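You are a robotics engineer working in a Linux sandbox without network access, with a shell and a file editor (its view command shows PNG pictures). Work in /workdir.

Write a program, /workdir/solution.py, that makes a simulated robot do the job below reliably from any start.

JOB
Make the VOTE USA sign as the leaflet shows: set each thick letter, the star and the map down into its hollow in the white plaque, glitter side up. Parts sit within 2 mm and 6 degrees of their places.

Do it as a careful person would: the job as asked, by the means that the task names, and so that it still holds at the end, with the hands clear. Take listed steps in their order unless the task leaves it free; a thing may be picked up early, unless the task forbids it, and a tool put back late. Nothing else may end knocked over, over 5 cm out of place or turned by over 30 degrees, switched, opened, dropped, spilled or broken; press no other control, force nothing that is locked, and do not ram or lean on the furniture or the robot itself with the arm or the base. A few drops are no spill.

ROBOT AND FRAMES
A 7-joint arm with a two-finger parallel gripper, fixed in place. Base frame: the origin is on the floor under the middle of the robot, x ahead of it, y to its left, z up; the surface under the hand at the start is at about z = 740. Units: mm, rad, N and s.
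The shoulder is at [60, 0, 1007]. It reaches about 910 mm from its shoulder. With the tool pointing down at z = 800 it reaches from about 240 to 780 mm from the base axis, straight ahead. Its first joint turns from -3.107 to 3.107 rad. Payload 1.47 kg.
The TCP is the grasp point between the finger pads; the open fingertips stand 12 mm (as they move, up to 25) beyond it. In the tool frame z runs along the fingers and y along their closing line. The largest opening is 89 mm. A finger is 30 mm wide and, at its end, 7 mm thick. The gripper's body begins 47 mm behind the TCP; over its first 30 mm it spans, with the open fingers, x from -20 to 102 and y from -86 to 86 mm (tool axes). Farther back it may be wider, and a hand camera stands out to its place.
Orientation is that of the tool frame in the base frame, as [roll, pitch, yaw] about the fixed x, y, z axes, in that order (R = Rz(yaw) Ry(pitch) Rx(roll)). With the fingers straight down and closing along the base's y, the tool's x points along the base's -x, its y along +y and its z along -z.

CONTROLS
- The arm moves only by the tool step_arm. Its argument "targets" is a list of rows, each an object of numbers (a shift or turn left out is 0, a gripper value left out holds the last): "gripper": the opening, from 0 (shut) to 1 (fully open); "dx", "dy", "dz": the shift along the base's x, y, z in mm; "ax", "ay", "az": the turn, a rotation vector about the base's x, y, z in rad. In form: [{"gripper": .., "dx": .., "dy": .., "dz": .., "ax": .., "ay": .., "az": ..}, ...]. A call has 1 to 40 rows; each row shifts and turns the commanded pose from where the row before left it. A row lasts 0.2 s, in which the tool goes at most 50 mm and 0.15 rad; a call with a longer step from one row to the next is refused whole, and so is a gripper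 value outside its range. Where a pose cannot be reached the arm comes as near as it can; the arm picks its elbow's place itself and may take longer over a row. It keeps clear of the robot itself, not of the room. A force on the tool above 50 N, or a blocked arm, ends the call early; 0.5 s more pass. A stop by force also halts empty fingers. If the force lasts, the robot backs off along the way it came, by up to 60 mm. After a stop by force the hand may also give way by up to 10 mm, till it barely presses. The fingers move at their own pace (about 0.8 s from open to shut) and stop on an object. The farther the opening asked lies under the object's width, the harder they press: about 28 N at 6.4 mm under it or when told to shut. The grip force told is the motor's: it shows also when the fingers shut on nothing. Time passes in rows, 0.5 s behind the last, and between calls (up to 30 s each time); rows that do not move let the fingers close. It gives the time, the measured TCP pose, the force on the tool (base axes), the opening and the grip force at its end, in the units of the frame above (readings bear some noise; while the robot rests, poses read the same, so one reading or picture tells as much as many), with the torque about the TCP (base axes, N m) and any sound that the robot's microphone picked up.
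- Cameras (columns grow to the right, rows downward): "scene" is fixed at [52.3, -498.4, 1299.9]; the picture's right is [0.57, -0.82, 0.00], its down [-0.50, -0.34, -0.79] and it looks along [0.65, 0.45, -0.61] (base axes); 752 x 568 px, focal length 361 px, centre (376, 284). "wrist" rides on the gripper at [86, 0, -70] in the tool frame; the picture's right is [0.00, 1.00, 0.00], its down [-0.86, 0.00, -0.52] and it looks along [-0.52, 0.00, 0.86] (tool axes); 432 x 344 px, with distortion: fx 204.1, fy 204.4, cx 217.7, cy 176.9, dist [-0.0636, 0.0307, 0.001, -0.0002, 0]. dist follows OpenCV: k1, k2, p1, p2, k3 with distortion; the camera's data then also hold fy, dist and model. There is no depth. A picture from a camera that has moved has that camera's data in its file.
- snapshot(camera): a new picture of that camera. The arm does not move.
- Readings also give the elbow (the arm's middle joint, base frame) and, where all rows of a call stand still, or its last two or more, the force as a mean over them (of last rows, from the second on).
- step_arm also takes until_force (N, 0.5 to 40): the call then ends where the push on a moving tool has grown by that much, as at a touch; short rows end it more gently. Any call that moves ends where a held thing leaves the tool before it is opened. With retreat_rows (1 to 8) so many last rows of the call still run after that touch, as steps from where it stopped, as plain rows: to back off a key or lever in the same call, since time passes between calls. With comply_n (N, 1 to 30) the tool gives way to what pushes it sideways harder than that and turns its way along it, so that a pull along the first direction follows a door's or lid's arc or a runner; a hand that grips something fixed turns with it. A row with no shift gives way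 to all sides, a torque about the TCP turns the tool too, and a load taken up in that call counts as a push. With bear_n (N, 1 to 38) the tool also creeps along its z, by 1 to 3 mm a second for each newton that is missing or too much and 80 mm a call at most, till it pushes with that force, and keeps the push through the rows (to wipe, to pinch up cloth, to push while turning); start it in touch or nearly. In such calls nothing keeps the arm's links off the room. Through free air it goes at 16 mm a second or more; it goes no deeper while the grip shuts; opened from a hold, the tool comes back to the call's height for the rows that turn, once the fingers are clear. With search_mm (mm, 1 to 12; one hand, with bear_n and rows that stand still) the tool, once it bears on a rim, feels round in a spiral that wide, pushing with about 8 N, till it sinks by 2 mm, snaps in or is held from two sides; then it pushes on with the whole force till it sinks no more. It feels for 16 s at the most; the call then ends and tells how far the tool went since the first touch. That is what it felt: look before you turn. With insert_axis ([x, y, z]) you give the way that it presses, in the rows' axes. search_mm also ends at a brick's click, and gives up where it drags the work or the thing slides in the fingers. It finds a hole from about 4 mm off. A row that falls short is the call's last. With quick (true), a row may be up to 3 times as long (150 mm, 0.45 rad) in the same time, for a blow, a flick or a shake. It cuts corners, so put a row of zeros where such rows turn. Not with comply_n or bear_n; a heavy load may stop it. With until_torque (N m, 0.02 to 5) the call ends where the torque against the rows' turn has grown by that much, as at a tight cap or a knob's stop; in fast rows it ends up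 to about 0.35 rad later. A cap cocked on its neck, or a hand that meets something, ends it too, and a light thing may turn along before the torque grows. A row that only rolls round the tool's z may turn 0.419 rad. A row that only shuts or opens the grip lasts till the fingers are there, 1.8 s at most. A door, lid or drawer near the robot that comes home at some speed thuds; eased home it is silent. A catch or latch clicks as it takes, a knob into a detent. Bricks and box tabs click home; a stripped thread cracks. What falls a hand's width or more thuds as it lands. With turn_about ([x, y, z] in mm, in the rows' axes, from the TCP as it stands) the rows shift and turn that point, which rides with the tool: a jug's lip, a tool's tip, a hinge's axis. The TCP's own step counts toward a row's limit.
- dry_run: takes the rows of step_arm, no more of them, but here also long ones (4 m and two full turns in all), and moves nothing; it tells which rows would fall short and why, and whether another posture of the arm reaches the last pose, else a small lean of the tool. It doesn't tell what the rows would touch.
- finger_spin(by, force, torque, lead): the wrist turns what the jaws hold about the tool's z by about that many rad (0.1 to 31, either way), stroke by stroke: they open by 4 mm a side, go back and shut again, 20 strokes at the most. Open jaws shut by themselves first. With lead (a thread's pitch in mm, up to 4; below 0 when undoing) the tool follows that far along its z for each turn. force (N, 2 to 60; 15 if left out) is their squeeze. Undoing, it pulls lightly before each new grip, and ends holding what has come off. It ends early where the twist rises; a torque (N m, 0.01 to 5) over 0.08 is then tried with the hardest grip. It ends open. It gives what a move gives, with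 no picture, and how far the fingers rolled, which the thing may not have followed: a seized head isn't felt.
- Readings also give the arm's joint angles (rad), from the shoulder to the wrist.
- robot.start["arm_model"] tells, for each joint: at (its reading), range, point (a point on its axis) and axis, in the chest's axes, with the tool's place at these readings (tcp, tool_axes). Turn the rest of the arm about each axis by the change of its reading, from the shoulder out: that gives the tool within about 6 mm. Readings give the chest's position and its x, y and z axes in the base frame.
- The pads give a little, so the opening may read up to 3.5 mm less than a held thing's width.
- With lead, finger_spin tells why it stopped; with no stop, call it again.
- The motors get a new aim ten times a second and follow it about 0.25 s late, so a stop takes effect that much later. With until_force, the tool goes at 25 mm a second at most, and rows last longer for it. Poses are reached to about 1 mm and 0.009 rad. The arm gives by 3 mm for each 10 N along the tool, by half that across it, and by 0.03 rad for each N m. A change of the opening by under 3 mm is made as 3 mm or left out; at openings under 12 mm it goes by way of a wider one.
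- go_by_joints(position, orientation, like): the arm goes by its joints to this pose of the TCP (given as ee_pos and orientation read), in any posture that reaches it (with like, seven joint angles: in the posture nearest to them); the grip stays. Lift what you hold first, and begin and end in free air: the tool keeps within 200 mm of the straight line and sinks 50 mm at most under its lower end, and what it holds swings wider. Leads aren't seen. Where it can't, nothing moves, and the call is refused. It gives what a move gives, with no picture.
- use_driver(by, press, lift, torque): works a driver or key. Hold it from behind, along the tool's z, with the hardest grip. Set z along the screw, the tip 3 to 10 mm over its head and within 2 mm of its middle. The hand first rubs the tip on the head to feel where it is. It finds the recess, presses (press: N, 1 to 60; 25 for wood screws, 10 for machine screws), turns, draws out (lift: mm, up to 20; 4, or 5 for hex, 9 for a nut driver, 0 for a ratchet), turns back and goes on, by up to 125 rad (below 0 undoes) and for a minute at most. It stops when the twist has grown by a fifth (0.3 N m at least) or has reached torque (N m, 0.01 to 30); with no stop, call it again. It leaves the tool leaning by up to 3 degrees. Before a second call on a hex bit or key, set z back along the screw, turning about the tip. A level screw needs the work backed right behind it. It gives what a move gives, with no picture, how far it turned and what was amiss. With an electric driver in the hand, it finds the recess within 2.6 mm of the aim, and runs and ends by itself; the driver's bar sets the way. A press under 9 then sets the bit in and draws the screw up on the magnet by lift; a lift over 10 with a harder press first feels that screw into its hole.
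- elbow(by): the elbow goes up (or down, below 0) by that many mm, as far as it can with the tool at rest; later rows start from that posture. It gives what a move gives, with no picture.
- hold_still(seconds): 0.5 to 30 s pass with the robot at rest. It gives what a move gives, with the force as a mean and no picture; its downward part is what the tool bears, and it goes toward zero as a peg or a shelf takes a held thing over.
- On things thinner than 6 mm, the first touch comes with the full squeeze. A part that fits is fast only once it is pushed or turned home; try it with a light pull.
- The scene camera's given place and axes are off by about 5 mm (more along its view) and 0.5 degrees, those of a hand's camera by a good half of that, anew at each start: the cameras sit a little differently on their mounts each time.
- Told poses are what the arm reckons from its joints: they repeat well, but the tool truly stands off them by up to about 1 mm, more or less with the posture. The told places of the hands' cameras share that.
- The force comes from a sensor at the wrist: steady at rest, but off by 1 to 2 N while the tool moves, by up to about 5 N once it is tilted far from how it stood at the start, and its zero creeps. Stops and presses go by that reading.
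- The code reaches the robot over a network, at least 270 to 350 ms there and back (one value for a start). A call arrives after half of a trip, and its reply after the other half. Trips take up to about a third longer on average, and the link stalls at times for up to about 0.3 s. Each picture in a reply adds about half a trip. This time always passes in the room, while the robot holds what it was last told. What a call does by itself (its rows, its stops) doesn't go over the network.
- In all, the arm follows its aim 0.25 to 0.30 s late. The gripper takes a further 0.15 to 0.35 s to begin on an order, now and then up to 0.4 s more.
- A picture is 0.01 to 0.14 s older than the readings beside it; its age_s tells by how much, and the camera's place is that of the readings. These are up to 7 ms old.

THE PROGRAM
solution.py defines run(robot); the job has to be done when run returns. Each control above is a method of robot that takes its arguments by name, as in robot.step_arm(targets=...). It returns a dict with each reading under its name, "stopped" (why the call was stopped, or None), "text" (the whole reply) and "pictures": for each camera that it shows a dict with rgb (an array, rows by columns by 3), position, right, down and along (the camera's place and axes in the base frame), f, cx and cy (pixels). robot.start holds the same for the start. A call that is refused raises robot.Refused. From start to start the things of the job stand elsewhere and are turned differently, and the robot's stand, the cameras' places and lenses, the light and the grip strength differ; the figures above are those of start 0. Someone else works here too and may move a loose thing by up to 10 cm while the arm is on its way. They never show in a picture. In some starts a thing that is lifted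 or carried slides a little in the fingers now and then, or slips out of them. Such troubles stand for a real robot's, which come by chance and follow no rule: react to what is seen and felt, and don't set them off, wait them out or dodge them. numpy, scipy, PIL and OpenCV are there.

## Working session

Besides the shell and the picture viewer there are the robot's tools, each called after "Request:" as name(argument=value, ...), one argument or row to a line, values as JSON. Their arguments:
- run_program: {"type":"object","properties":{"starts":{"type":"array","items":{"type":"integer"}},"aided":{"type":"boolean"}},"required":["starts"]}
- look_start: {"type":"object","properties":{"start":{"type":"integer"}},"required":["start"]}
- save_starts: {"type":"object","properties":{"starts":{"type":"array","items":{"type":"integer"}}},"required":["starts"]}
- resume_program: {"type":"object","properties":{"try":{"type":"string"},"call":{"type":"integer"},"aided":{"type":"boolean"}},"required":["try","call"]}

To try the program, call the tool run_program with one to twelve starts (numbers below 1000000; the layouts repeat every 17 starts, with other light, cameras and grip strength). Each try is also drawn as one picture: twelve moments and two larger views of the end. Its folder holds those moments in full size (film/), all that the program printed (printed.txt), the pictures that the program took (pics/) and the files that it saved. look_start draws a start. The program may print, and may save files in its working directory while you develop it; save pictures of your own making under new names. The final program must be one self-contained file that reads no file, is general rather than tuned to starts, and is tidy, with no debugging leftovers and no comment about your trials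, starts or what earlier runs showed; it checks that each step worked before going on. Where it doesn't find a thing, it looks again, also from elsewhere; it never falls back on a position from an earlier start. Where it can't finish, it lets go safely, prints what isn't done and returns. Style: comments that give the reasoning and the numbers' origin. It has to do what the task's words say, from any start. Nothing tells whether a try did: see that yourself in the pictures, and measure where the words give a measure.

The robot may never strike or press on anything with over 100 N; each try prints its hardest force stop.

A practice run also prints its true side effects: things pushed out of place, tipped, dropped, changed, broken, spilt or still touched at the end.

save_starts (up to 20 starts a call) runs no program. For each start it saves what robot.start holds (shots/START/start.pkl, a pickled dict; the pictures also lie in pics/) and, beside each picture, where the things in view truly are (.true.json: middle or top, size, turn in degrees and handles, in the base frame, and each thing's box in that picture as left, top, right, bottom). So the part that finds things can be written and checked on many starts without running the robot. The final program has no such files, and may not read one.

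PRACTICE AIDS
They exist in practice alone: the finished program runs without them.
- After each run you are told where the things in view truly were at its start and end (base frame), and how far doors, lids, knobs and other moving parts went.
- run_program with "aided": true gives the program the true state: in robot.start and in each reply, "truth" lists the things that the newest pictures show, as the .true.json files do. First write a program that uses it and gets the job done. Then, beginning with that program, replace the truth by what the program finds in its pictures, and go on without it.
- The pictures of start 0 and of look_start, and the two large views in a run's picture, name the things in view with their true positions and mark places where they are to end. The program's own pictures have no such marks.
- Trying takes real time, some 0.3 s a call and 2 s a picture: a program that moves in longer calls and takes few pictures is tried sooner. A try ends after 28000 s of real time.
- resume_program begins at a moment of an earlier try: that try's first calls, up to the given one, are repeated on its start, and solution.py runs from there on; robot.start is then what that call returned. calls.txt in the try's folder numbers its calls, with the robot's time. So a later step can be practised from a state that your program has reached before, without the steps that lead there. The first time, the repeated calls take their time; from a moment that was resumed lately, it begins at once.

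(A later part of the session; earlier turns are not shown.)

View /workdir/dev/sc0.png

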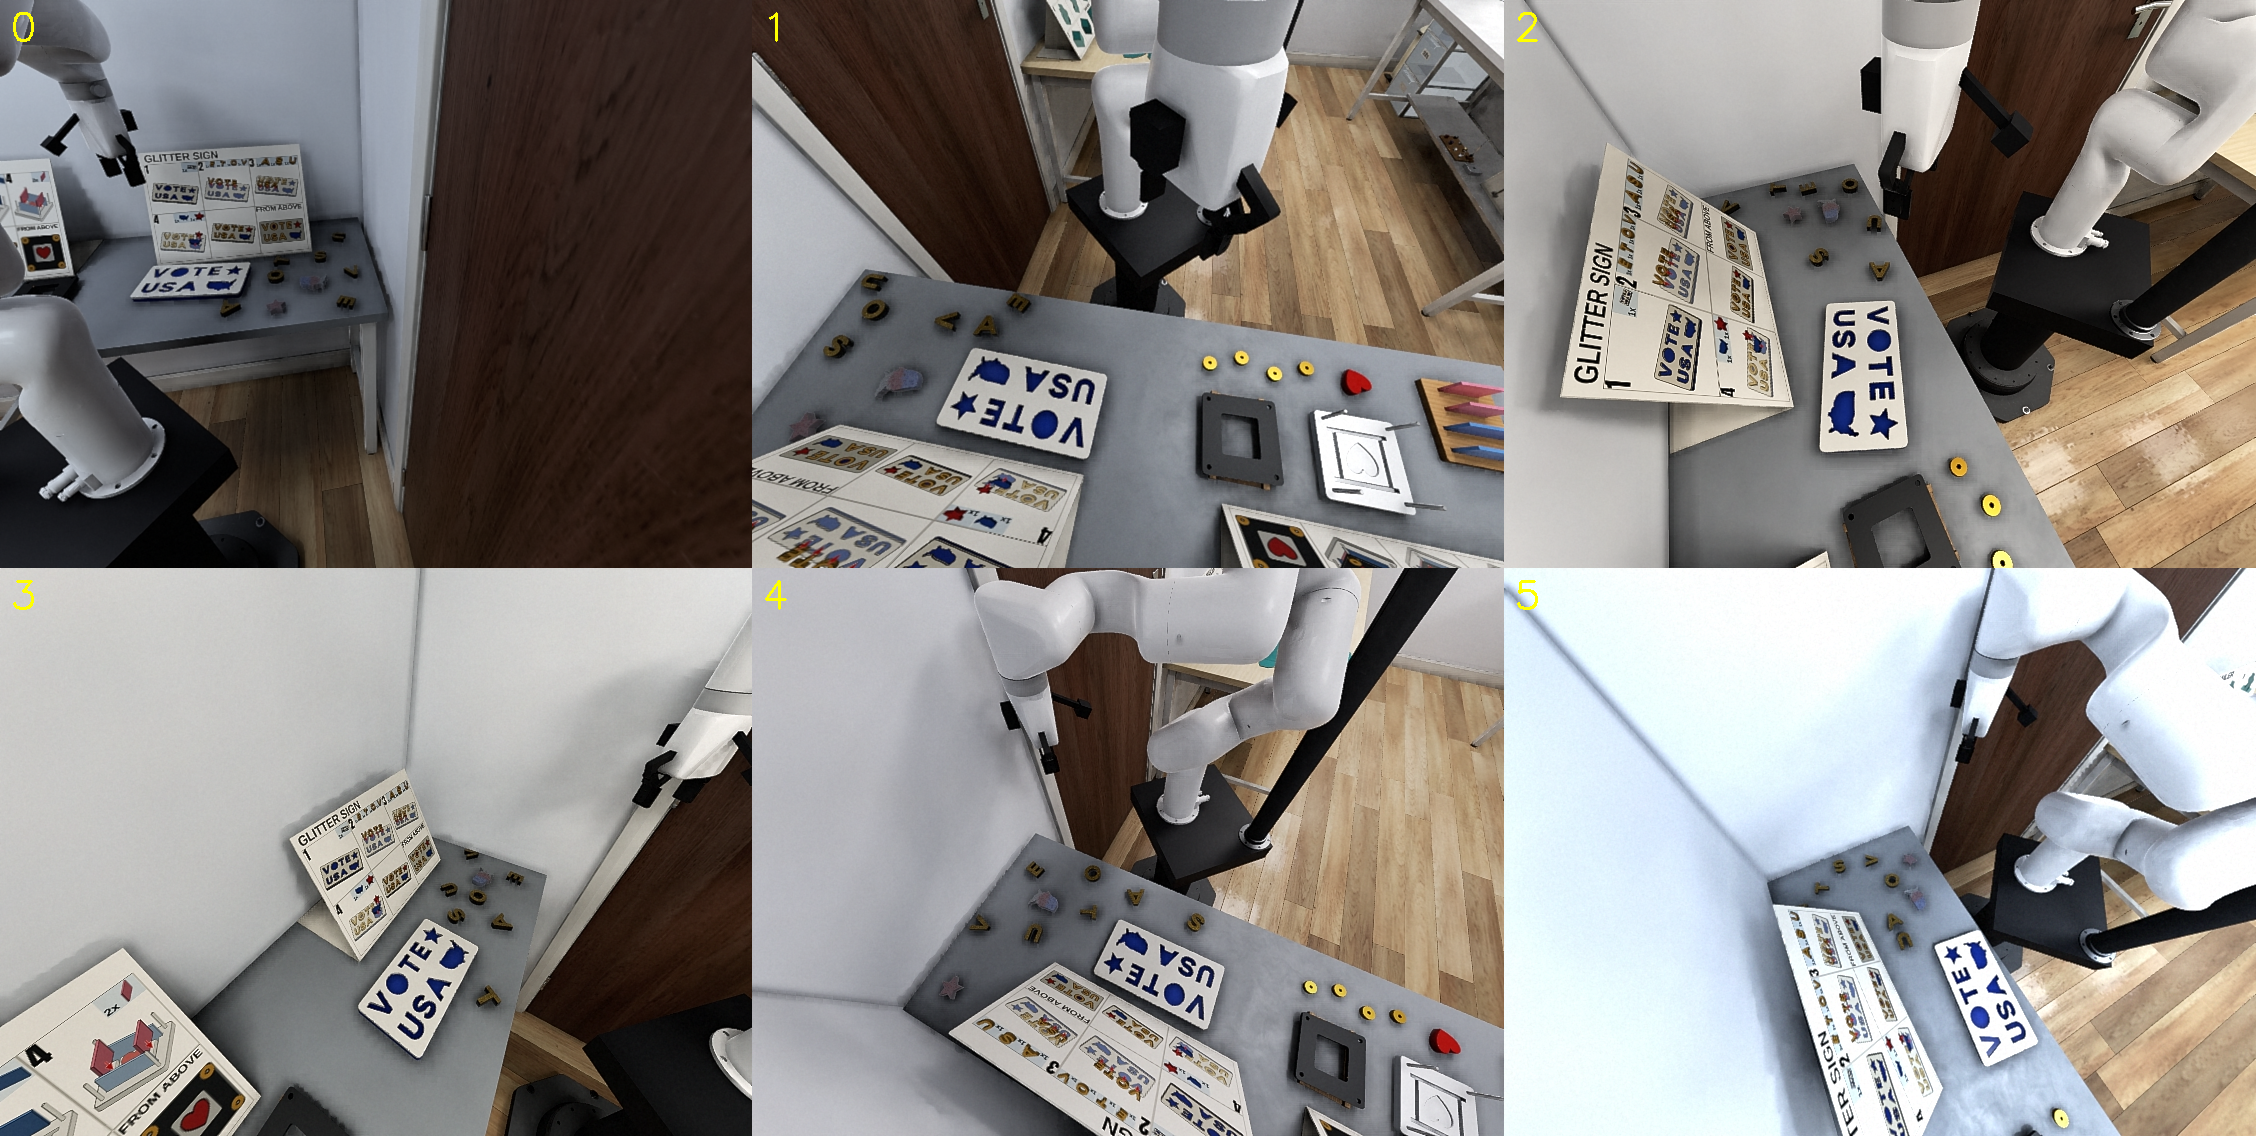

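View /workdir/dev/sc1.png

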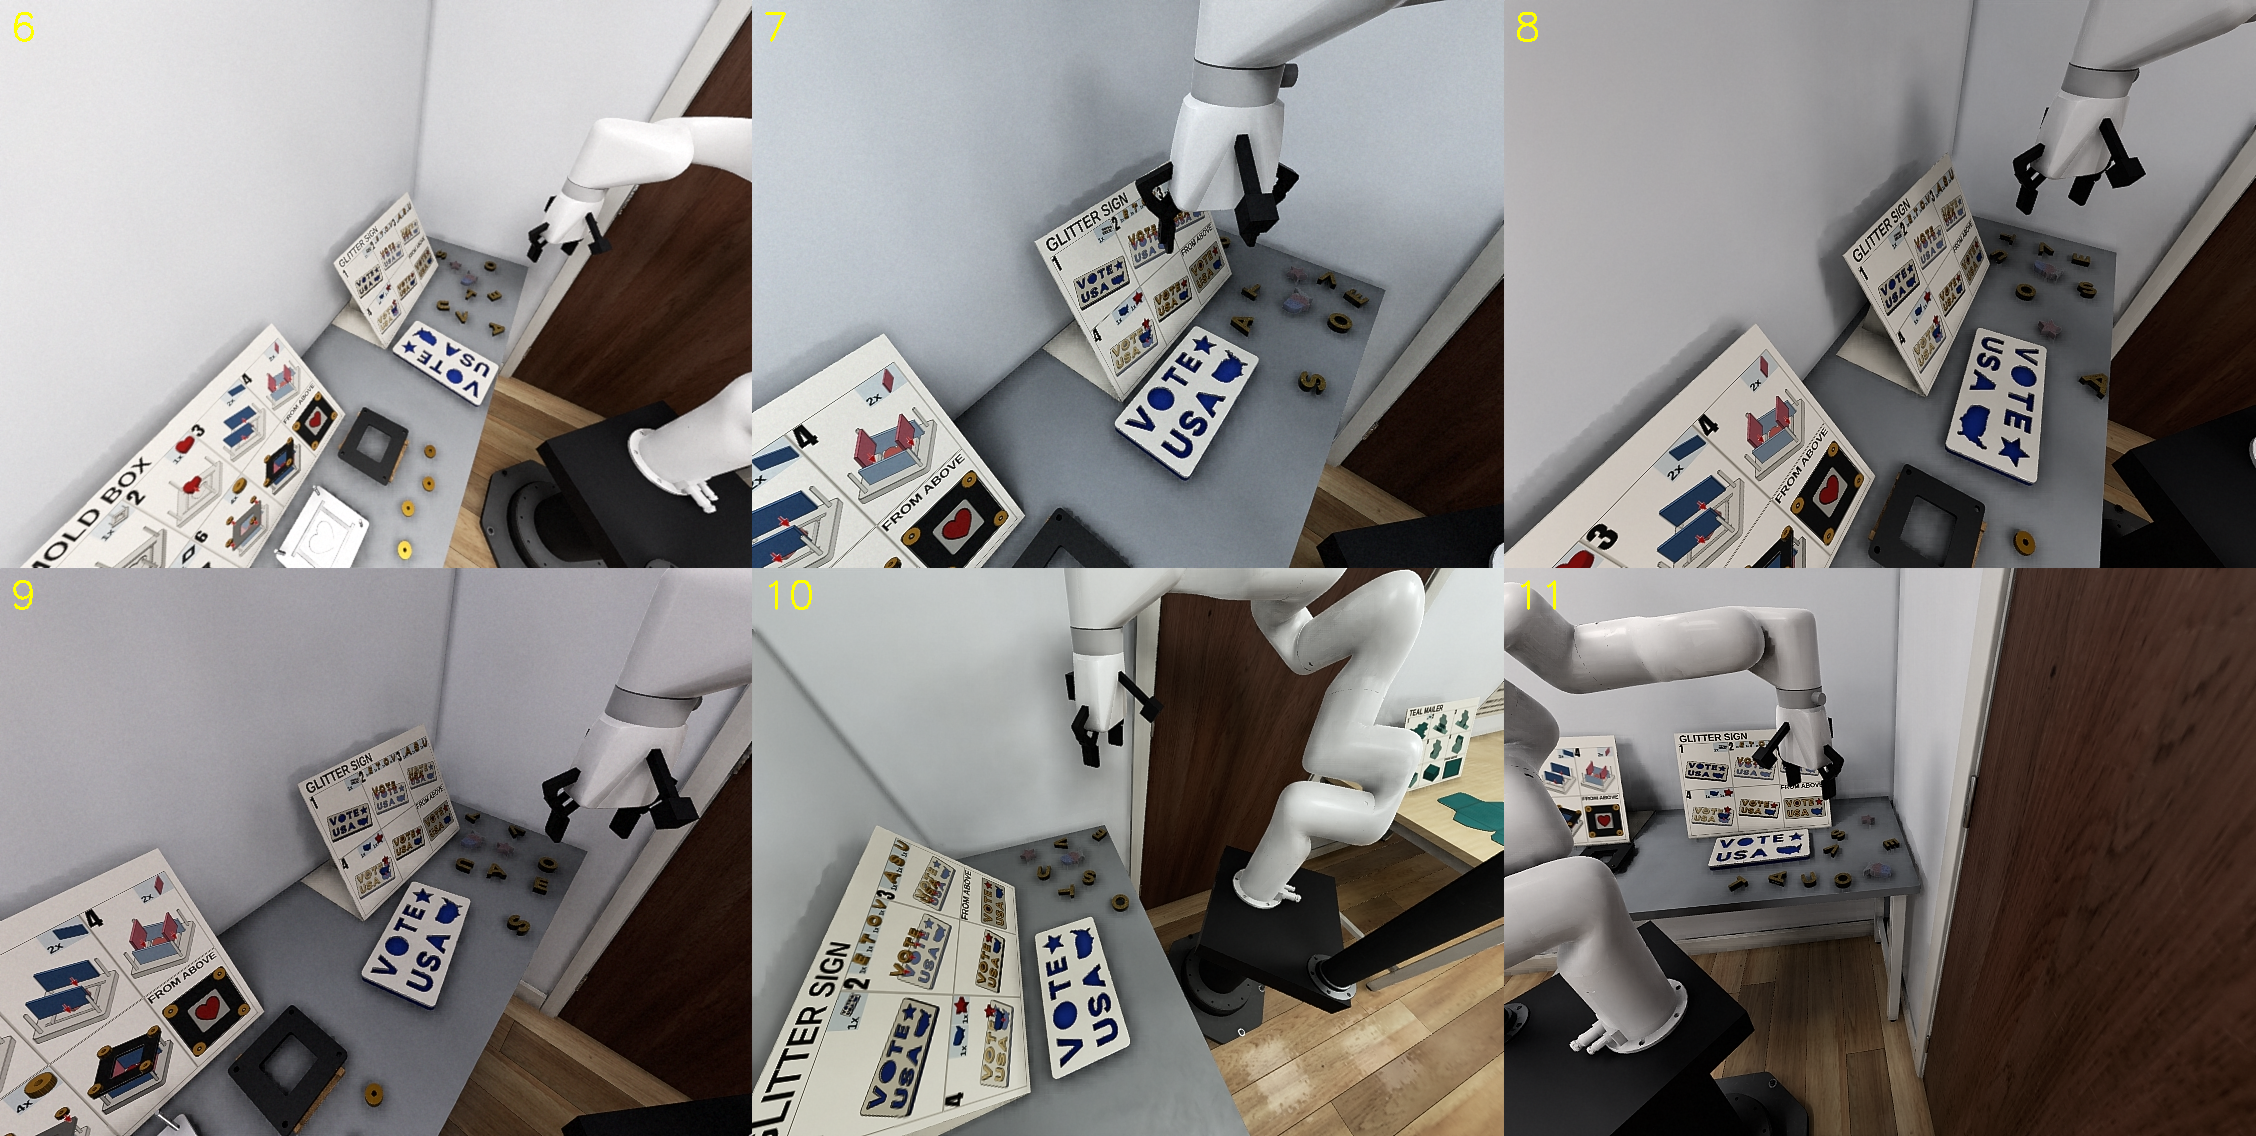

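View /workdir/dev/sc2.png

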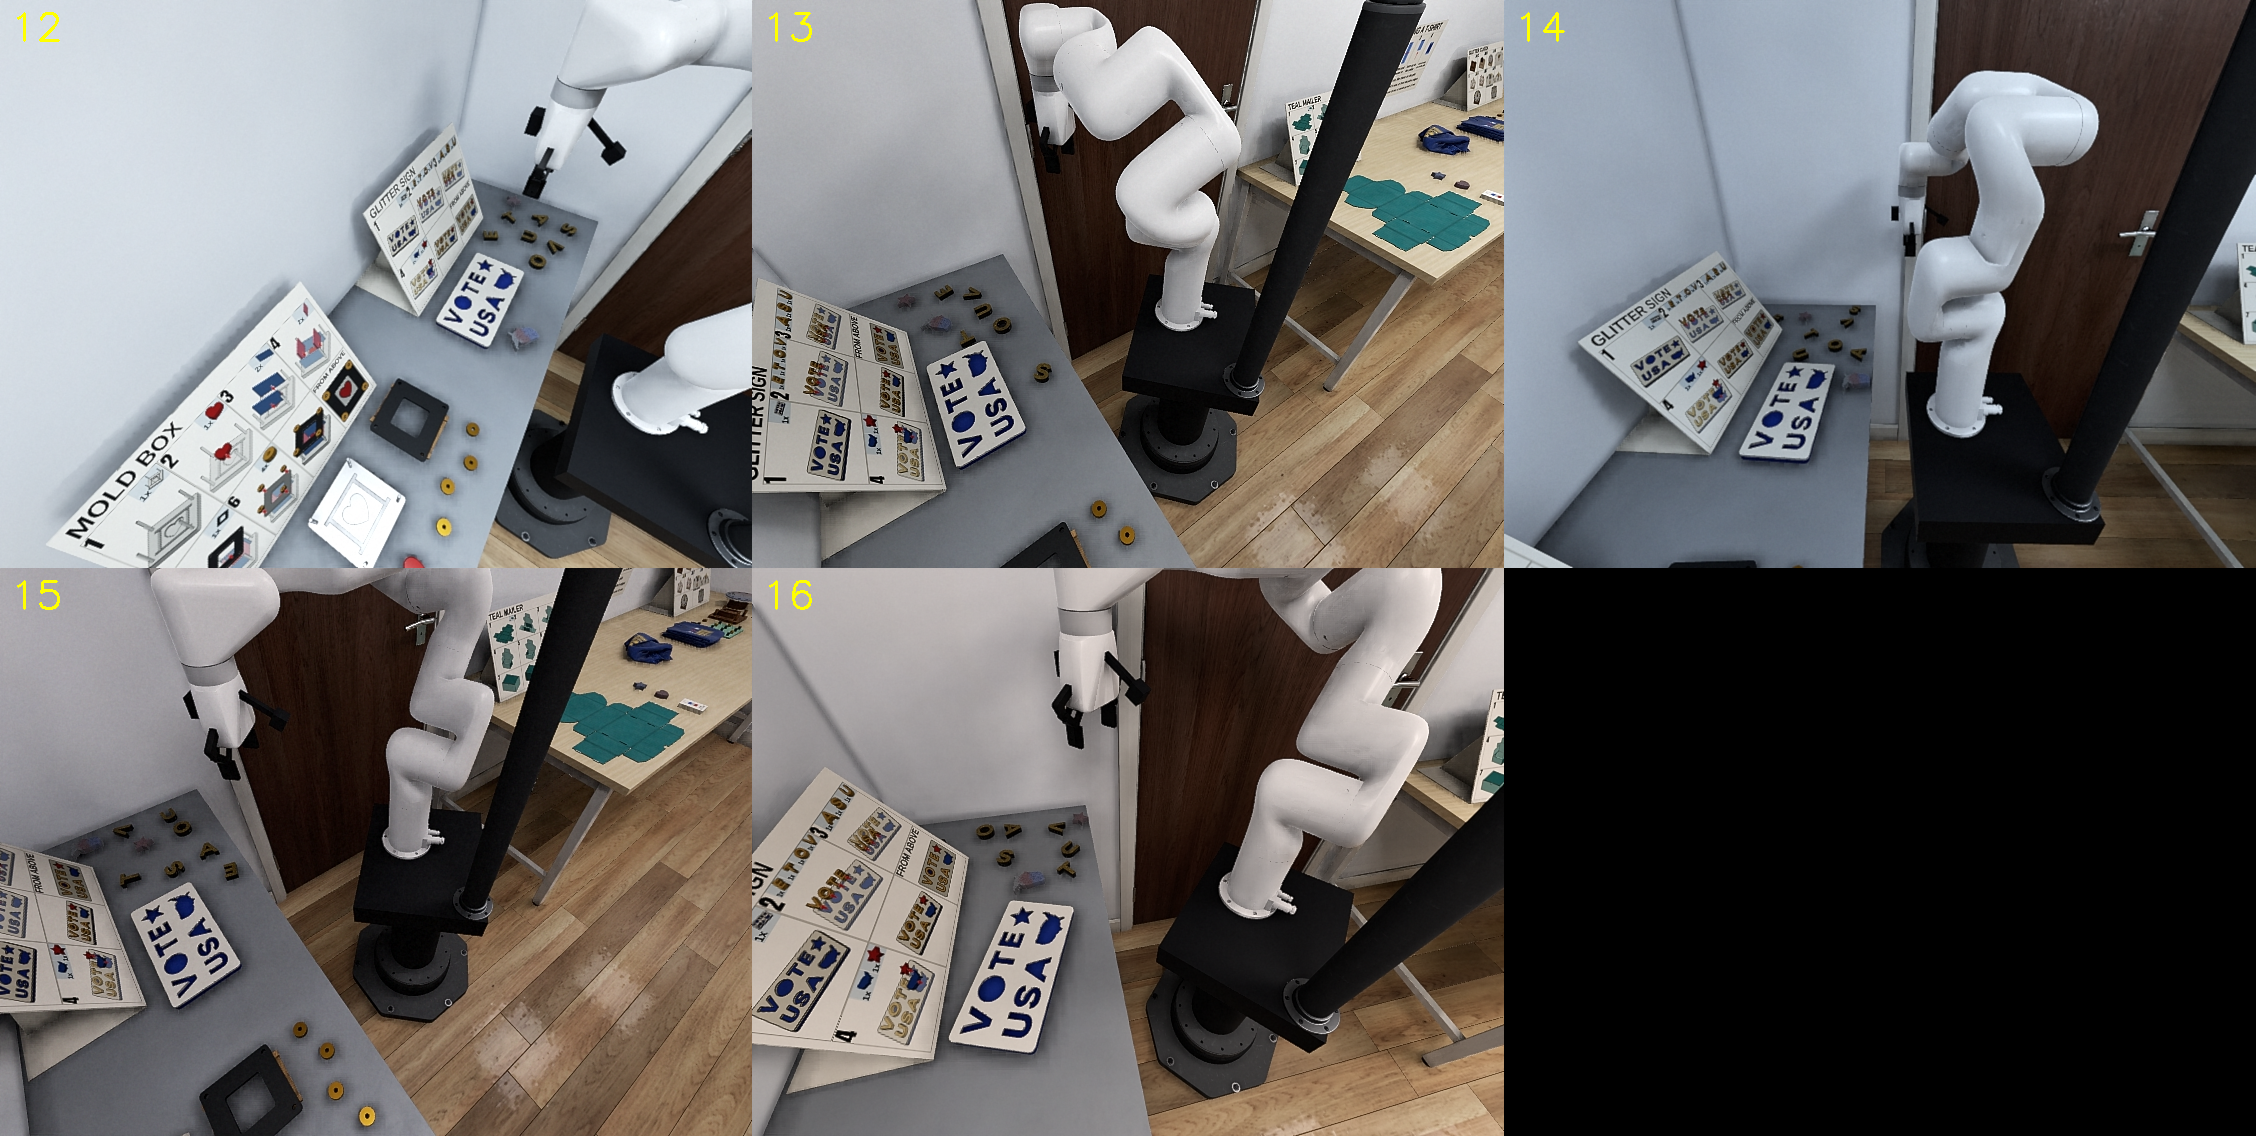

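View /workdir/dev/ws.png

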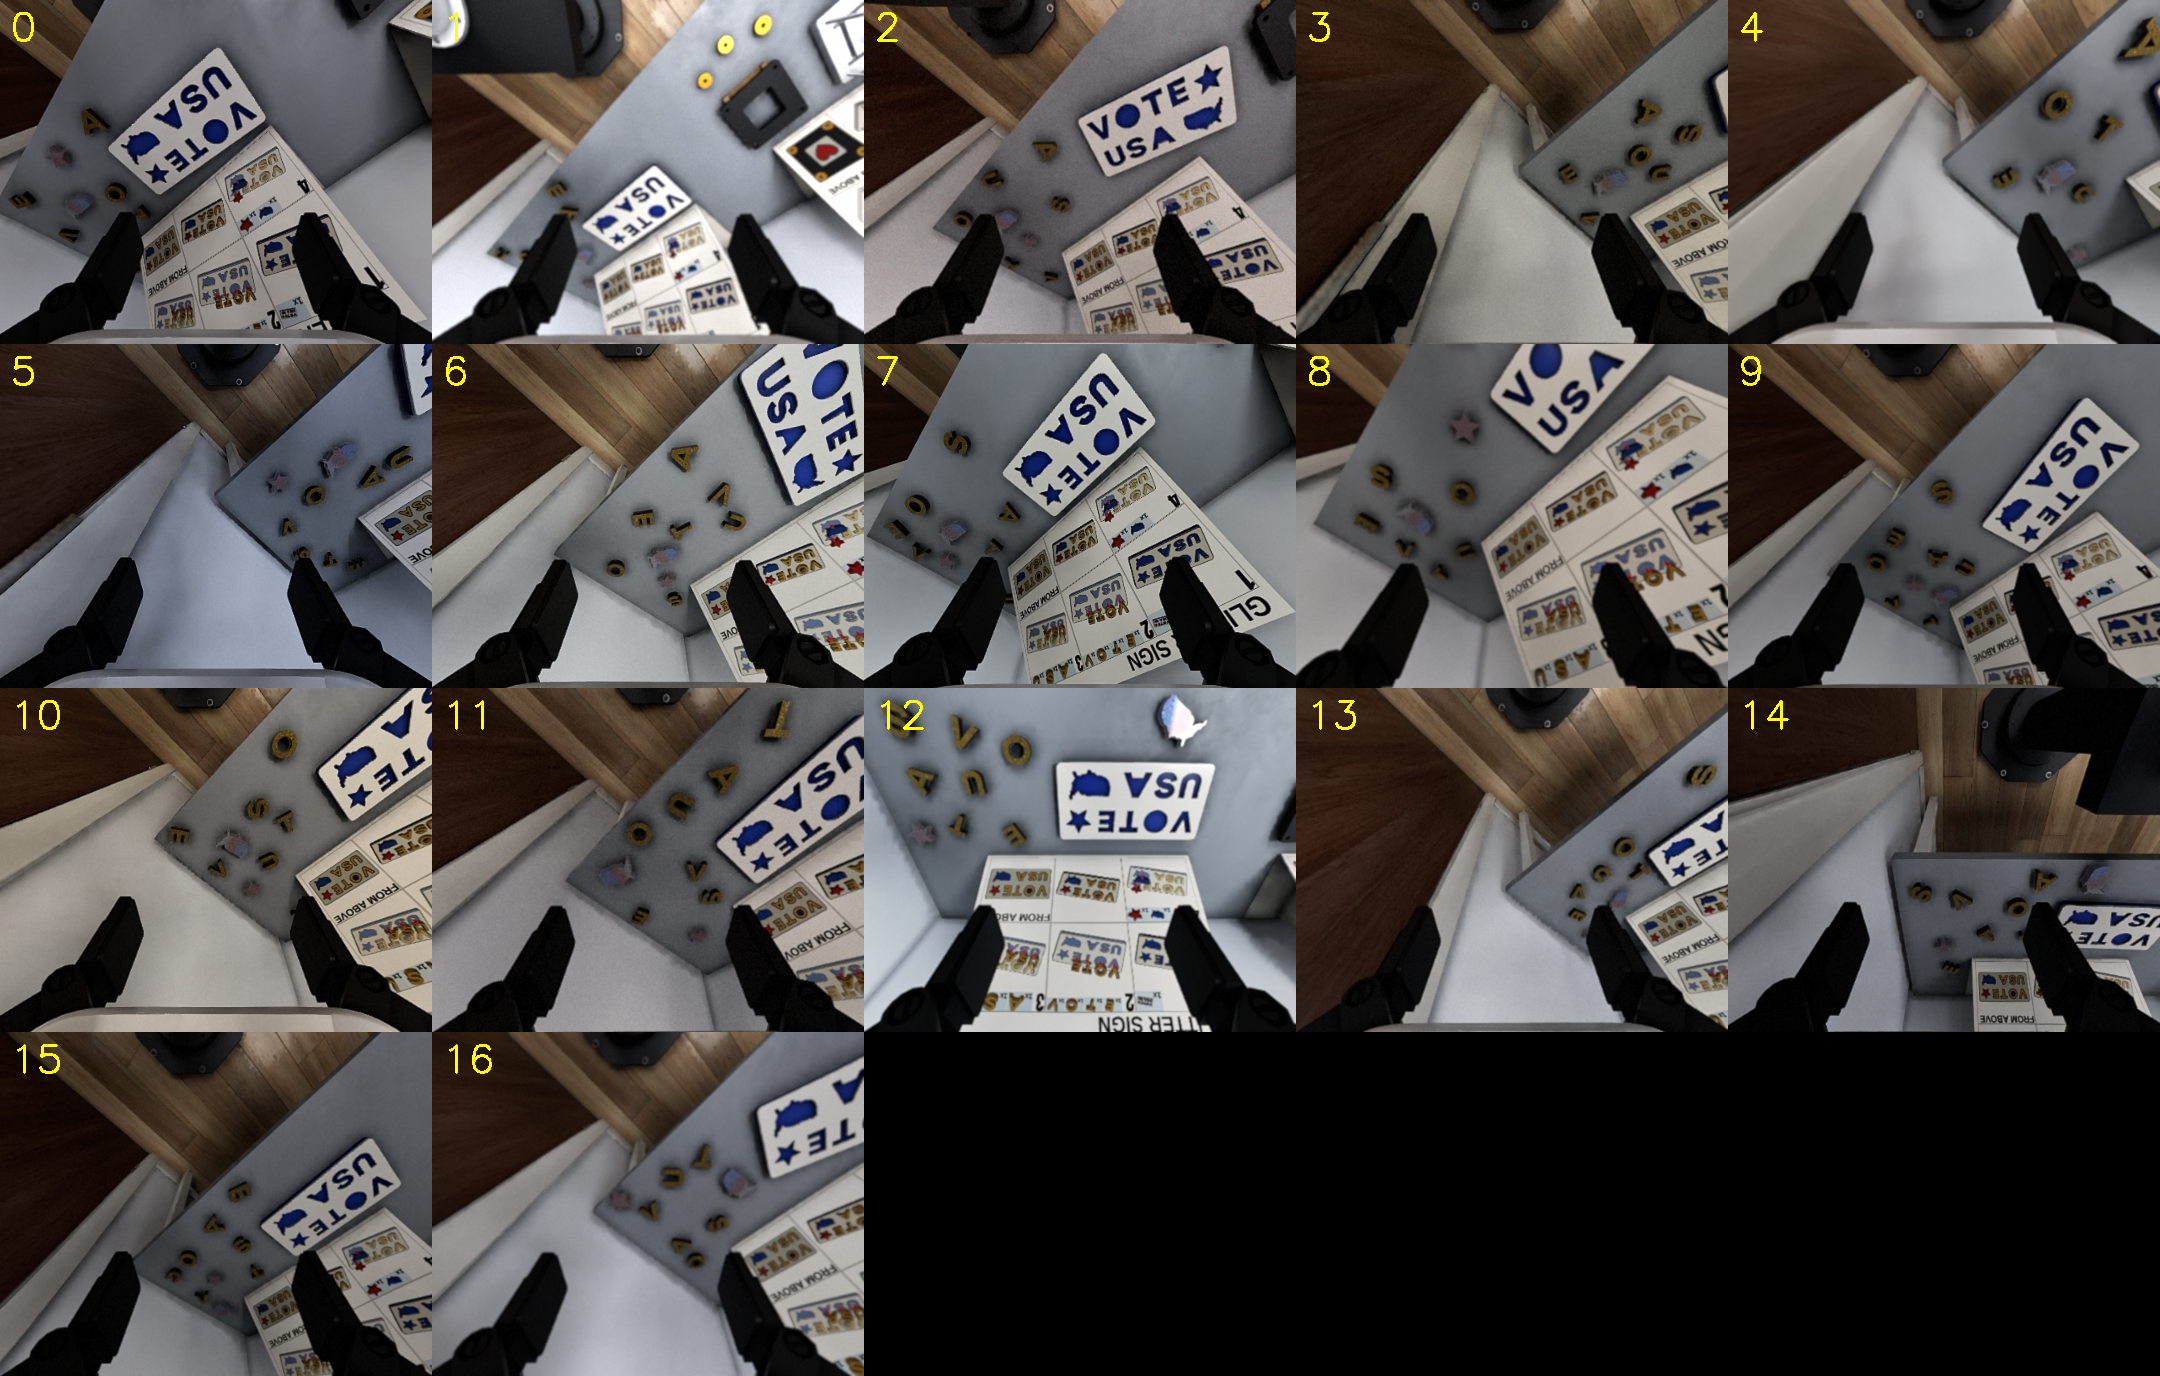

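```bash
cd /workdir; python3 -c "
import json
for s in range(17):
    T={}
    for c in ['scene','wrist']:
        for t in json.load(open(f'shots/{s}/pics/000_{c}.true.json'))['things']: T[t['name']]=t
    print('--',s)
    for n,t in T.items(): print('  ',n,t['centre'],t['size'],t['yaw'],t['tilt'],t['foot_top_z'], {k:v for k,v in t.items() if k not in ('name','centre','size','yaw','tilt','foot_top_z','box')} or '')
"
```

```text
-- 0
   sign plaque [398.0, 309.0, 749.0] [260.0, 134.0, 18.0] -52.0 0 [740.0, 758.0] 
   thick v letter [659.0, -3.0, 748.0] [39.0, 40.0, 16.0] -31.0 0 [740.0, 756.0] 
   thick o letter [530.0, 152.0, 748.0] [43.0, 43.0, 16.0] 130.0 0 [740.0, 756.0] 
   thick t letter [591.0, 190.0, 748.0] [34.0, 40.0, 16.0] 27.0 0 [740.0, 756.0] 
   thick e letter [551.0, -65.0, 748.0] [28.0, 40.0, 16.0] -162.0 0 [740.0, 756.0] 
   thick u letter [783.0, 148.0, 748.0] [33.0, 40.0, 16.0] -157.0 0 [740.0, 756.0] 
   thick s letter [668.0, 120.0, 748.0] [34.0, 41.0, 16.0] -48.0 0 [740.0, 756.0] 
   thick a letter [376.0, 149.0, 748.0] [45.0, 40.0, 16.0] 105.0 0 [740.0, 756.0] 
   thick red star [443.0, 60.0, 748.0] [45.0, 43.0, 16.0] 103.0 0 [740.0, 756.0] 
   thick glitter map inlay [566.0, 54.0, 748.0] [70.0, 48.0, 16.0] -50.0 0 [740.0, 756.0] 
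   sign leaflet [602.0, 382.0, 873.0] [420.0, 193.0, 265.0] -45.0 0 [740.0, 1005.0] 
   clamp frame [152.0, 562.0, 757.0] [120.0, 120.0, 10.0] -43.0 0 [752.0, 762.0] 
-- 1
   sign plaque [480.0, 309.0, 749.0] [260.0, 134.0, 18.0] -47.0 0 [740.0, 758.0] 
   thick v letter [547.0, 81.0, 748.0] [39.0, 40.0, 16.0] 54.0 0 [740.0, 756.0] 
   thick o letter [657.0, -28.0, 748.0] [43.0, 43.0, 16.0] -129.0 0 [740.0, 756.0] 
   thick e letter [411.0, 125.0, 748.0] [28.0, 40.0, 16.0] 26.0 0 [740.0, 756.0] 
   thick u letter [646.0, -104.0, 748.0] [33.0, 40.0, 16.0] 44.0 0 [740.0, 756.0] 
   thick s letter [731.0, 15.0, 748.0] [34.0, 41.0, 16.0] -61.0 0 [740.0, 756.0] 
   thick a letter [482.0, 138.0, 748.0] [45.0, 40.0, 16.0] 146.0 0 [740.0, 756.0] 
   thick red star [796.0, 140.0, 748.0] [45.0, 43.0, 16.0] 85.0 0 [740.0, 756.0] 
   thick glitter map inlay [650.0, 150.0, 748.0] [70.0, 48.0, 16.0] -25.0 0 [740.0, 756.0] 
   thumb nut [39.0, 555.0, 746.0] [25.0, 25.0, 12.0] -45.0 0 [740.0, 752.0] 
   clamp frame [223.0, 562.0, 757.0] [120.0, 120.0, 10.0] -43.0 0 [752.0, 762.0] 
   frame rest [223.0, 562.0, 746.0] [90.0, 132.0, 12.0] -45.0 0 [740.0, 752.0] 
-- 2
   sign plaque [338.0, 474.0, 749.0] [260.0, 134.0, 18.0] 117.0 0 [740.0, 758.0] 
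   thick v letter [818.0, 245.0, 748.0] [39.0, 40.0, 16.0] -177.0 0 [740.0, 756.0] 
   thick o letter [582.0, 44.0, 748.0] [43.0, 43.0, 16.0] -161.0 0 [740.0, 756.0] 
   thick t letter [747.0, 132.0, 748.0] [34.0, 40.0, 16.0] -59.0 0 [740.0, 756.0] 
   thick e letter [678.0, 100.0, 748.0] [28.0, 40.0, 16.0] -44.0 0 [740.0, 756.0] 
   thick u letter [466.0, 143.0, 748.0] [33.0, 40.0, 16.0] 19.0 0 [740.0, 756.0] 
   thick s letter [534.0, 288.0, 748.0] [34.0, 41.0, 16.0] -17.0 0 [740.0, 756.0] 
   thick a letter [396.0, 269.0, 748.0] [45.0, 40.0, 16.0] 25.0 0 [740.0, 756.0] 
   thick red star [660.0, 195.0, 748.0] [45.0, 43.0, 16.0] 165.0 0 [740.0, 756.0] 
   thick glitter map inlay [586.0, 146.0, 748.0] [70.0, 48.0, 16.0] -46.0 0 [740.0, 756.0] 
   sign leaflet [629.0, 499.0, 873.0] [420.0, 193.0, 265.0] -45.0 0 [740.0, 1005.0] 
   thumb nut [141.0, 552.0, 746.0] [25.0, 25.0, 12.0] -45.0 0 [740.0, 752.0] 
-- 3
   sign plaque [327.0, 485.0, 749.0] [260.0, 134.0, 18.0] -49.0 0 [740.0, 758.0] 
   thick v letter [679.0, 193.0, 748.0] [39.0, 40.0, 16.0] -15.0 0 [740.0, 756.0] 
   thick o letter [506.0, 266.0, 748.0] [43.0, 43.0, 16.0] -40.0 0 [740.0, 756.0] 
   thick t letter [260.0, 381.0, 748.0] [34.0, 40.0, 16.0] -168.0 0 [740.0, 756.0] 
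   thick e letter [552.0, 123.0, 748.0] [28.0, 40.0, 16.0] 128.0 0 [740.0, 756.0] 
   thick u letter [549.0, 326.0, 748.0] [33.0, 40.0, 16.0] 12.0 0 [740.0, 756.0] 
   thick s letter [459.0, 350.0, 748.0] [34.0, 41.0, 16.0] 9.0 0 [740.0, 756.0] 
   thick a letter [416.0, 256.0, 748.0] [45.0, 40.0, 16.0] 3.0 0 [740.0, 756.0] 
   thick glitter map inlay [572.0, 214.0, 748.0] [70.0, 48.0, 16.0] -53.0 0 [740.0, 756.0] 
-- 4
   sign plaque [294.0, 409.0, 749.0] [260.0, 134.0, 18.0] -45.0 0 [740.0, 758.0] 
   thick v letter [652.0, 171.0, 748.0] [39.0, 40.0, 16.0] -132.0 0 [740.0, 756.0] 
   thick o letter [364.0, 129.0, 748.0] [43.0, 43.0, 16.0] -69.0 0 [740.0, 756.0] 
   thick t letter [404.0, 227.0, 748.0] [34.0, 40.0, 16.0] 68.0 0 [740.0, 756.0] 
   thick e letter [503.0, 67.0, 748.0] [28.0, 40.0, 16.0] -146.0 0 [740.0, 756.0] 
   thick u letter [537.0, 233.0, 748.0] [33.0, 40.0, 16.0] -34.0 0 [740.0, 756.0] 
   thick s letter [169.0, 339.0, 748.0] [34.0, 41.0, 16.0] -62.0 0 [740.0, 756.0] 
   thick a letter [282.0, 230.0, 748.0] [45.0, 40.0, 16.0] -19.0 0 [740.0, 756.0] 
   thick red star [727.0, 290.0, 748.0] [45.0, 43.0, 16.0] 73.0 0 [740.0, 756.0] 
   thick glitter map inlay [497.0, 162.0, 748.0] [70.0, 48.0, 16.0] -40.0 0 [740.0, 756.0] 
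-- 5
   sign plaque [178.0, 378.0, 749.0] [260.0, 134.0, 18.0] -53.0 0 [740.0, 758.0] 
   thick v letter [553.0, 123.0, 748.0] [39.0, 40.0, 16.0] -68.0 0 [740.0, 756.0] 
   thick o letter [470.0, 169.0, 748.0] [43.0, 43.0, 16.0] -128.0 0 [740.0, 756.0] 
   thick t letter [659.0, 260.0, 748.0] [34.0, 40.0, 16.0] -70.0 0 [740.0, 756.0] 
   thick e letter [680.0, 343.0, 748.0] [28.0, 40.0, 16.0] -150.0 0 [740.0, 756.0] 
   thick u letter [386.0, 326.0, 748.0] [33.0, 40.0, 16.0] 37.0 0 [740.0, 756.0] 
   thick s letter [641.0, 176.0, 748.0] [34.0, 41.0, 16.0] -139.0 0 [740.0, 756.0] 
   thick a letter [431.0, 284.0, 748.0] [45.0, 40.0, 16.0] -132.0 0 [740.0, 756.0] 
   thick red star [443.0, 81.0, 748.0] [45.0, 43.0, 16.0] -117.0 0 [740.0, 756.0] 
   thick glitter map inlay [386.0, 199.0, 748.0] [70.0, 48.0, 16.0] -40.0 0 [740.0, 756.0] 
-- 6
   sign plaque [413.0, 354.0, 749.0] [260.0, 134.0, 18.0] 37.0 0 [740.0, 758.0] 
   thick v letter [534.0, 233.0, 748.0] [39.0, 40.0, 16.0] -107.0 0 [740.0, 756.0] 
   thick o letter [728.0, 18.0, 748.0] [43.0, 43.0, 16.0] -73.0 0 [740.0, 756.0] 
   thick t letter [615.0, 166.0, 748.0] [34.0, 40.0, 16.0] -148.0 0 [740.0, 756.0] 
   thick e letter [589.0, 87.0, 748.0] [28.0, 40.0, 16.0] 10.0 0 [740.0, 756.0] 
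   thick u letter [596.0, 272.0, 748.0] [33.0, 40.0, 16.0] 161.0 0 [740.0, 756.0] 
   thick s letter [839.0, 165.0, 748.0] [34.0, 41.0, 16.0] 125.0 0 [740.0, 756.0] 
   thick a letter [464.0, 153.0, 748.0] [45.0, 40.0, 16.0] 164.0 0 [740.0, 756.0] 
   thick red star [769.0, 143.0, 748.0] [45.0, 43.0, 16.0] -50.0 0 [740.0, 756.0] 
   thick glitter map inlay [686.0, 127.0, 748.0] [70.0, 48.0, 16.0] -56.0 0 [740.0, 756.0] 
   sign leaflet [708.0, 418.0, 873.0] [420.0, 193.0, 265.0] -45.0 0 [740.0, 1005.0] 
-- 7
   sign plaque [387.0, 344.0, 749.0] [260.0, 134.0, 18.0] -45.0 0 [740.0, 758.0] 
   thick v letter [630.0, -45.0, 748.0] [39.0, 40.0, 16.0] 49.0 0 [740.0, 756.0] 
   thick o letter [500.0, 6.0, 748.0] [43.0, 43.0, 16.0] -70.0 0 [740.0, 756.0] 
   thick t letter [615.0, 141.0, 748.0] [34.0, 40.0, 16.0] 34.0 0 [740.0, 756.0] 
   thick e letter [563.0, -70.0, 748.0] [28.0, 40.0, 16.0] -70.0 0 [740.0, 756.0] 
   thick u letter [804.0, 148.0, 748.0] [33.0, 40.0, 16.0] 6.0 0 [740.0, 756.0] 
   thick s letter [376.0, 132.0, 748.0] [34.0, 41.0, 16.0] -25.0 0 [740.0, 756.0] 
   thick a letter [525.0, 203.0, 748.0] [45.0, 40.0, 16.0] -36.0 0 [740.0, 756.0] 
   thick red star [656.0, 16.0, 748.0] [45.0, 43.0, 16.0] 136.0 0 [740.0, 756.0] 
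   thick glitter map inlay [569.0, 60.0, 748.0] [70.0, 48.0, 16.0] -53.0 0 [740.0, 756.0] 
   sign leaflet [602.0, 382.0, 873.0] [420.0, 193.0, 265.0] -45.0 0 [740.0, 1005.0] 
   clamp frame [152.0, 562.0, 757.0] [120.0, 120.0, 10.0] -43.0 0 [752.0, 762.0] 
-- 8
   sign plaque [302.0, 364.0, 749.0] [260.0, 134.0, 18.0] 141.0 0 [740.0, 758.0] 
   thick v letter [649.0, 25.0, 748.0] [39.0, 40.0, 16.0] 74.0 0 [740.0, 756.0] 
   thick o letter [515.0, 171.0, 748.0] [43.0, 43.0, 16.0] -22.0 0 [740.0, 756.0] 
   thick t letter [722.0, 91.0, 748.0] [34.0, 40.0, 16.0] 131.0 0 [740.0, 756.0] 
   thick e letter [580.0, -37.0, 748.0] [28.0, 40.0, 16.0] -41.0 0 [740.0, 756.0] 
   thick u letter [653.0, 157.0, 748.0] [33.0, 40.0, 16.0] 20.0 0 [740.0, 756.0] 
   thick s letter [481.0, 29.0, 748.0] [34.0, 41.0, 16.0] -109.0 0 [740.0, 756.0] 
   thick a letter [272.0, 184.0, 748.0] [45.0, 40.0, 16.0] -163.0 0 [740.0, 756.0] 
   thick red star [402.0, 189.0, 748.0] [45.0, 43.0, 16.0] 82.0 0 [740.0, 756.0] 
   thick glitter map inlay [568.0, 72.0, 748.0] [70.0, 48.0, 16.0] -138.0 0 [740.0, 756.0] 
   sign leaflet [551.0, 411.0, 873.0] [420.0, 193.0, 265.0] -45.0 0 [740.0, 1005.0] 
-- 9
   sign plaque [463.0, 365.0, 749.0] [260.0, 134.0, 18.0] -31.0 0 [740.0, 758.0] 
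   thick v letter [787.0, 33.0, 748.0] [39.0, 40.0, 16.0] 108.0 0 [740.0, 756.0] 
   thick o letter [643.0, 12.0, 748.0] [43.0, 43.0, 16.0] -6.0 0 [740.0, 756.0] 
   thick t letter [866.0, 123.0, 748.0] [34.0, 40.0, 16.0] 27.0 0 [740.0, 756.0] 
   thick e letter [575.0, 64.0, 748.0] [28.0, 40.0, 16.0] -122.0 0 [740.0, 756.0] 
   thick u letter [660.0, 217.0, 748.0] [33.0, 40.0, 16.0] 142.0 0 [740.0, 756.0] 
   thick s letter [470.0, 163.0, 748.0] [34.0, 41.0, 16.0] 120.0 0 [740.0, 756.0] 
   thick a letter [633.0, 149.0, 748.0] [45.0, 40.0, 16.0] -101.0 0 [740.0, 756.0] 
   thick red star [716.0, 91.0, 748.0] [45.0, 43.0, 16.0] -129.0 0 [740.0, 756.0] 
   thick glitter map inlay [757.0, 163.0, 748.0] [70.0, 48.0, 16.0] -49.0 0 [740.0, 756.0] 
   sign leaflet [731.0, 395.0, 873.0] [420.0, 193.0, 265.0] -44.0 0 [740.0, 1005.0] 
-- 10
   sign plaque [368.0, 403.0, 749.0] [260.0, 134.0, 18.0] -45.0 0 [740.0, 758.0] 
   thick v letter [627.0, 88.0, 748.0] [39.0, 40.0, 16.0] 129.0 0 [740.0, 756.0] 
   thick o letter [370.0, 199.0, 748.0] [43.0, 43.0, 16.0] -16.0 0 [740.0, 756.0] 
   thick t letter [512.0, 228.0, 748.0] [34.0, 40.0, 16.0] 122.0 0 [740.0, 756.0] 
   thick e letter [539.0, 2.0, 748.0] [28.0, 40.0, 16.0] -13.0 0 [740.0, 756.0] 
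   thick u letter [603.0, 202.0, 748.0] [33.0, 40.0, 16.0] -151.0 0 [740.0, 756.0] 
   thick s letter [482.0, 164.0, 748.0] [34.0, 41.0, 16.0] 17.0 0 [740.0, 756.0] 
   thick a letter [764.0, 311.0, 748.0] [45.0, 40.0, 16.0] -38.0 0 [740.0, 756.0] 
   thick red star [684.0, 169.0, 748.0] [45.0, 43.0, 16.0] 30.0 0 [740.0, 756.0] 
   thick glitter map inlay [560.0, 119.0, 748.0] [70.0, 48.0, 16.0] -120.0 0 [740.0, 756.0] 
-- 11
   sign plaque [479.0, 234.0, 749.0] [260.0, 134.0, 18.0] -42.0 0 [740.0, 758.0] 
   thick v letter [594.0, 72.0, 748.0] [39.0, 40.0, 16.0] 90.0 0 [740.0, 756.0] 
   thick o letter [513.0, -38.0, 748.0] [43.0, 43.0, 16.0] -18.0 0 [740.0, 756.0] 
   thick t letter [345.0, 160.0, 748.0] [34.0, 40.0, 16.0] -91.0 0 [740.0, 756.0] 
   thick e letter [715.0, -42.0, 748.0] [28.0, 40.0, 16.0] -116.0 0 [740.0, 756.0] 
   thick u letter [463.0, 31.0, 748.0] [33.0, 40.0, 16.0] -30.0 0 [740.0, 756.0] 
   thick s letter [659.0, 113.0, 748.0] [34.0, 41.0, 16.0] -174.0 0 [740.0, 756.0] 
   thick a letter [418.0, 98.0, 748.0] [45.0, 40.0, 16.0] 38.0 0 [740.0, 756.0] 
   thick red star [783.0, 101.0, 748.0] [45.0, 43.0, 16.0] 9.0 0 [740.0, 756.0] 
   thick glitter map inlay [598.0, -82.0, 748.0] [70.0, 48.0, 16.0] 116.0 0 [740.0, 756.0] 
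-- 12
   sign plaque [446.0, -69.0, 749.0] [260.0, 134.0, 18.0] -90.0 0 [740.0, 758.0] 
   thick v letter [339.0, -343.0, 748.0] [39.0, 40.0, 16.0] 59.0 0 [740.0, 756.0] 
   thick o letter [361.0, -261.0, 748.0] [43.0, 43.0, 16.0] -165.0 0 [740.0, 756.0] 
   thick t letter [484.0, -393.0, 748.0] [34.0, 40.0, 16.0] -119.0 0 [740.0, 756.0] 
   thick e letter [507.0, -290.0, 748.0] [28.0, 40.0, 16.0] -60.0 0 [740.0, 756.0] 
   thick u letter [409.0, -344.0, 748.0] [33.0, 40.0, 16.0] -88.0 0 [740.0, 756.0] 
   thick s letter [321.0, -434.0, 748.0] [34.0, 41.0, 16.0] 74.0 0 [740.0, 756.0] 
   thick a letter [400.0, -437.0, 748.0] [45.0, 40.0, 16.0] 139.0 0 [740.0, 756.0] 
   thick red star [502.0, -474.0, 748.0] [45.0, 43.0, 16.0] 33.0 0 [740.0, 756.0] 
   thick glitter map inlay [323.0, -12.0, 748.0] [70.0, 48.0, 16.0] 57.0 0 [740.0, 756.0] 
   sign leaflet [651.0, -145.0, 873.0] [420.0, 193.0, 265.0] -90.0 0 [740.0, 1005.0] 
-- 13
   sign plaque [457.0, 338.0, 749.0] [260.0, 134.0, 18.0] -44.0 0 [740.0, 758.0] 
   thick v letter [614.0, 59.0, 748.0] [39.0, 40.0, 16.0] -89.0 0 [740.0, 756.0] 
   thick o letter [487.0, 144.0, 748.0] [43.0, 43.0, 16.0] 173.0 0 [740.0, 756.0] 
   thick t letter [558.0, 198.0, 748.0] [34.0, 40.0, 16.0] 50.0 0 [740.0, 756.0] 
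   thick e letter [697.0, 71.0, 748.0] [28.0, 40.0, 16.0] -28.0 0 [740.0, 756.0] 
   thick u letter [558.0, 108.0, 748.0] [33.0, 40.0, 16.0] -41.0 0 [740.0, 756.0] 
   thick s letter [337.0, 250.0, 748.0] [34.0, 41.0, 16.0] -176.0 0 [740.0, 756.0] 
   thick red star [780.0, 123.0, 748.0] [45.0, 43.0, 16.0] -17.0 0 [740.0, 756.0] 
   thick glitter map inlay [648.0, 172.0, 748.0] [70.0, 48.0, 16.0] 4.0 0 [740.0, 756.0] 
-- 14
   sign plaque [421.0, -9.0, 749.0] [260.0, 134.0, 18.0] -93.0 0 [740.0, 758.0] 
   thick v letter [337.0, -350.0, 748.0] [39.0, 40.0, 16.0] -55.0 0 [740.0, 756.0] 
   thick o letter [361.0, -227.0, 748.0] [43.0, 43.0, 16.0] -86.0 0 [740.0, 756.0] 
   thick t letter [446.0, -281.0, 748.0] [34.0, 40.0, 16.0] 133.0 0 [740.0, 756.0] 
   thick e letter [577.0, -365.0, 748.0] [28.0, 40.0, 16.0] 154.0 0 [740.0, 756.0] 
   thick u letter [453.0, -185.0, 748.0] [33.0, 40.0, 16.0] 122.0 0 [740.0, 756.0] 
   thick s letter [322.0, -426.0, 748.0] [34.0, 41.0, 16.0] -28.0 0 [740.0, 756.0] 
   thick a letter [294.0, -192.0, 748.0] [45.0, 40.0, 16.0] -107.0 0 [740.0, 756.0] 
   thick red star [489.0, -383.0, 748.0] [45.0, 43.0, 16.0] -45.0 0 [740.0, 756.0] 
   thick glitter map inlay [290.0, -88.0, 748.0] [70.0, 48.0, 16.0] 11.0 0 [740.0, 756.0] 
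-- 15
   sign plaque [497.0, 342.0, 749.0] [260.0, 134.0, 18.0] -43.0 0 [740.0, 758.0] 
   thick v letter [804.0, 70.0, 748.0] [39.0, 40.0, 16.0] 99.0 0 [740.0, 756.0] 
   thick o letter [650.0, 40.0, 748.0] [43.0, 43.0, 16.0] -9.0 0 [740.0, 756.0] 
   thick t letter [696.0, 211.0, 748.0] [34.0, 40.0, 16.0] -59.0 0 [740.0, 756.0] 
   thick e letter [469.0, 159.0, 748.0] [28.0, 40.0, 16.0] 29.0 0 [740.0, 756.0] 
   thick u letter [709.0, 0.0, 748.0] [33.0, 40.0, 16.0] -130.0 0 [740.0, 756.0] 
   thick s letter [606.0, 171.0, 748.0] [34.0, 41.0, 16.0] -35.0 0 [740.0, 756.0] 
   thick a letter [552.0, 102.0, 748.0] [45.0, 40.0, 16.0] -145.0 0 [740.0, 756.0] 
   thick red star [727.0, 106.0, 748.0] [45.0, 43.0, 16.0] -85.0 0 [740.0, 756.0] 
   thick glitter map inlay [866.0, 129.0, 748.0] [70.0, 48.0, 16.0] 44.0 0 [740.0, 756.0] 
-- 16
   sign plaque [349.0, 386.0, 749.0] [260.0, 134.0, 18.0] -64.0 0 [740.0, 758.0] 
   thick v letter [546.0, 72.0, 748.0] [39.0, 40.0, 16.0] 118.0 0 [740.0, 756.0] 
   thick o letter [687.0, 182.0, 748.0] [43.0, 43.0, 16.0] 112.0 0 [740.0, 756.0] 
   thick t letter [425.0, 167.0, 748.0] [34.0, 40.0, 16.0] -95.0 0 [740.0, 756.0] 
   thick u letter [466.0, 114.0, 748.0] [33.0, 40.0, 16.0] 178.0 0 [740.0, 756.0] 
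   thick s letter [575.0, 217.0, 748.0] [34.0, 41.0, 16.0] 26.0 0 [740.0, 756.0] 
   thick a letter [634.0, 137.0, 748.0] [45.0, 40.0, 16.0] 144.0 0 [740.0, 756.0] 
   thick red star [517.0, 7.0, 748.0] [45.0, 43.0, 16.0] 124.0 0 [740.0, 756.0] 
   thick glitter map inlay [481.0, 238.0, 748.0] [70.0, 48.0, 16.0] 56.0 0 [740.0, 756.0] 
```

Request:
look_start(
  start=12,
)

```text
time: 0.0
ee_pos: [436.0, -155.8, 1054.3]
orientation: [-3.142, 0.0, 3.141]
force: [0.0, 0.0, 0.0]
moment: [0.0, 0.0, 0.0]
opening: 88.9
gripper_force: 0.1
joint angles: [-0.761, -0.26, 0.323, 2.047, 0.084, 1.344, 2.674]
elbow: [51.9, 31.1, 1303.1]
chest position: [0.0, -0.0, 1007.1]
chest axes: [[1.0, 0.0, 0.0], [0.0, 1.0, 0.0], [0.0, 0.0, 1.0]]
pictures: runs/002_start12/pics/000_scene.png, runs/002_start12/pics/000_wrist.png
```

```bash
cd /workdir; python3 -c "
import cv2
im=cv2.imread('shots/16/pics/000_scene.png')[190:520,0:380]
cv2.imwrite('dev/a.png',cv2.resize(im,None,fx=4,fy=4,interpolation=cv2.INTER_CUBIC))
im=cv2.imread('shots/12/pics/000_wrist.png')
cv2.imwrite('dev/b.png',cv2.resize(im,None,fx=4,fy=4,interpolation=cv2.INTER_CUBIC))
"; ls pics
```

```text
(no output)
```

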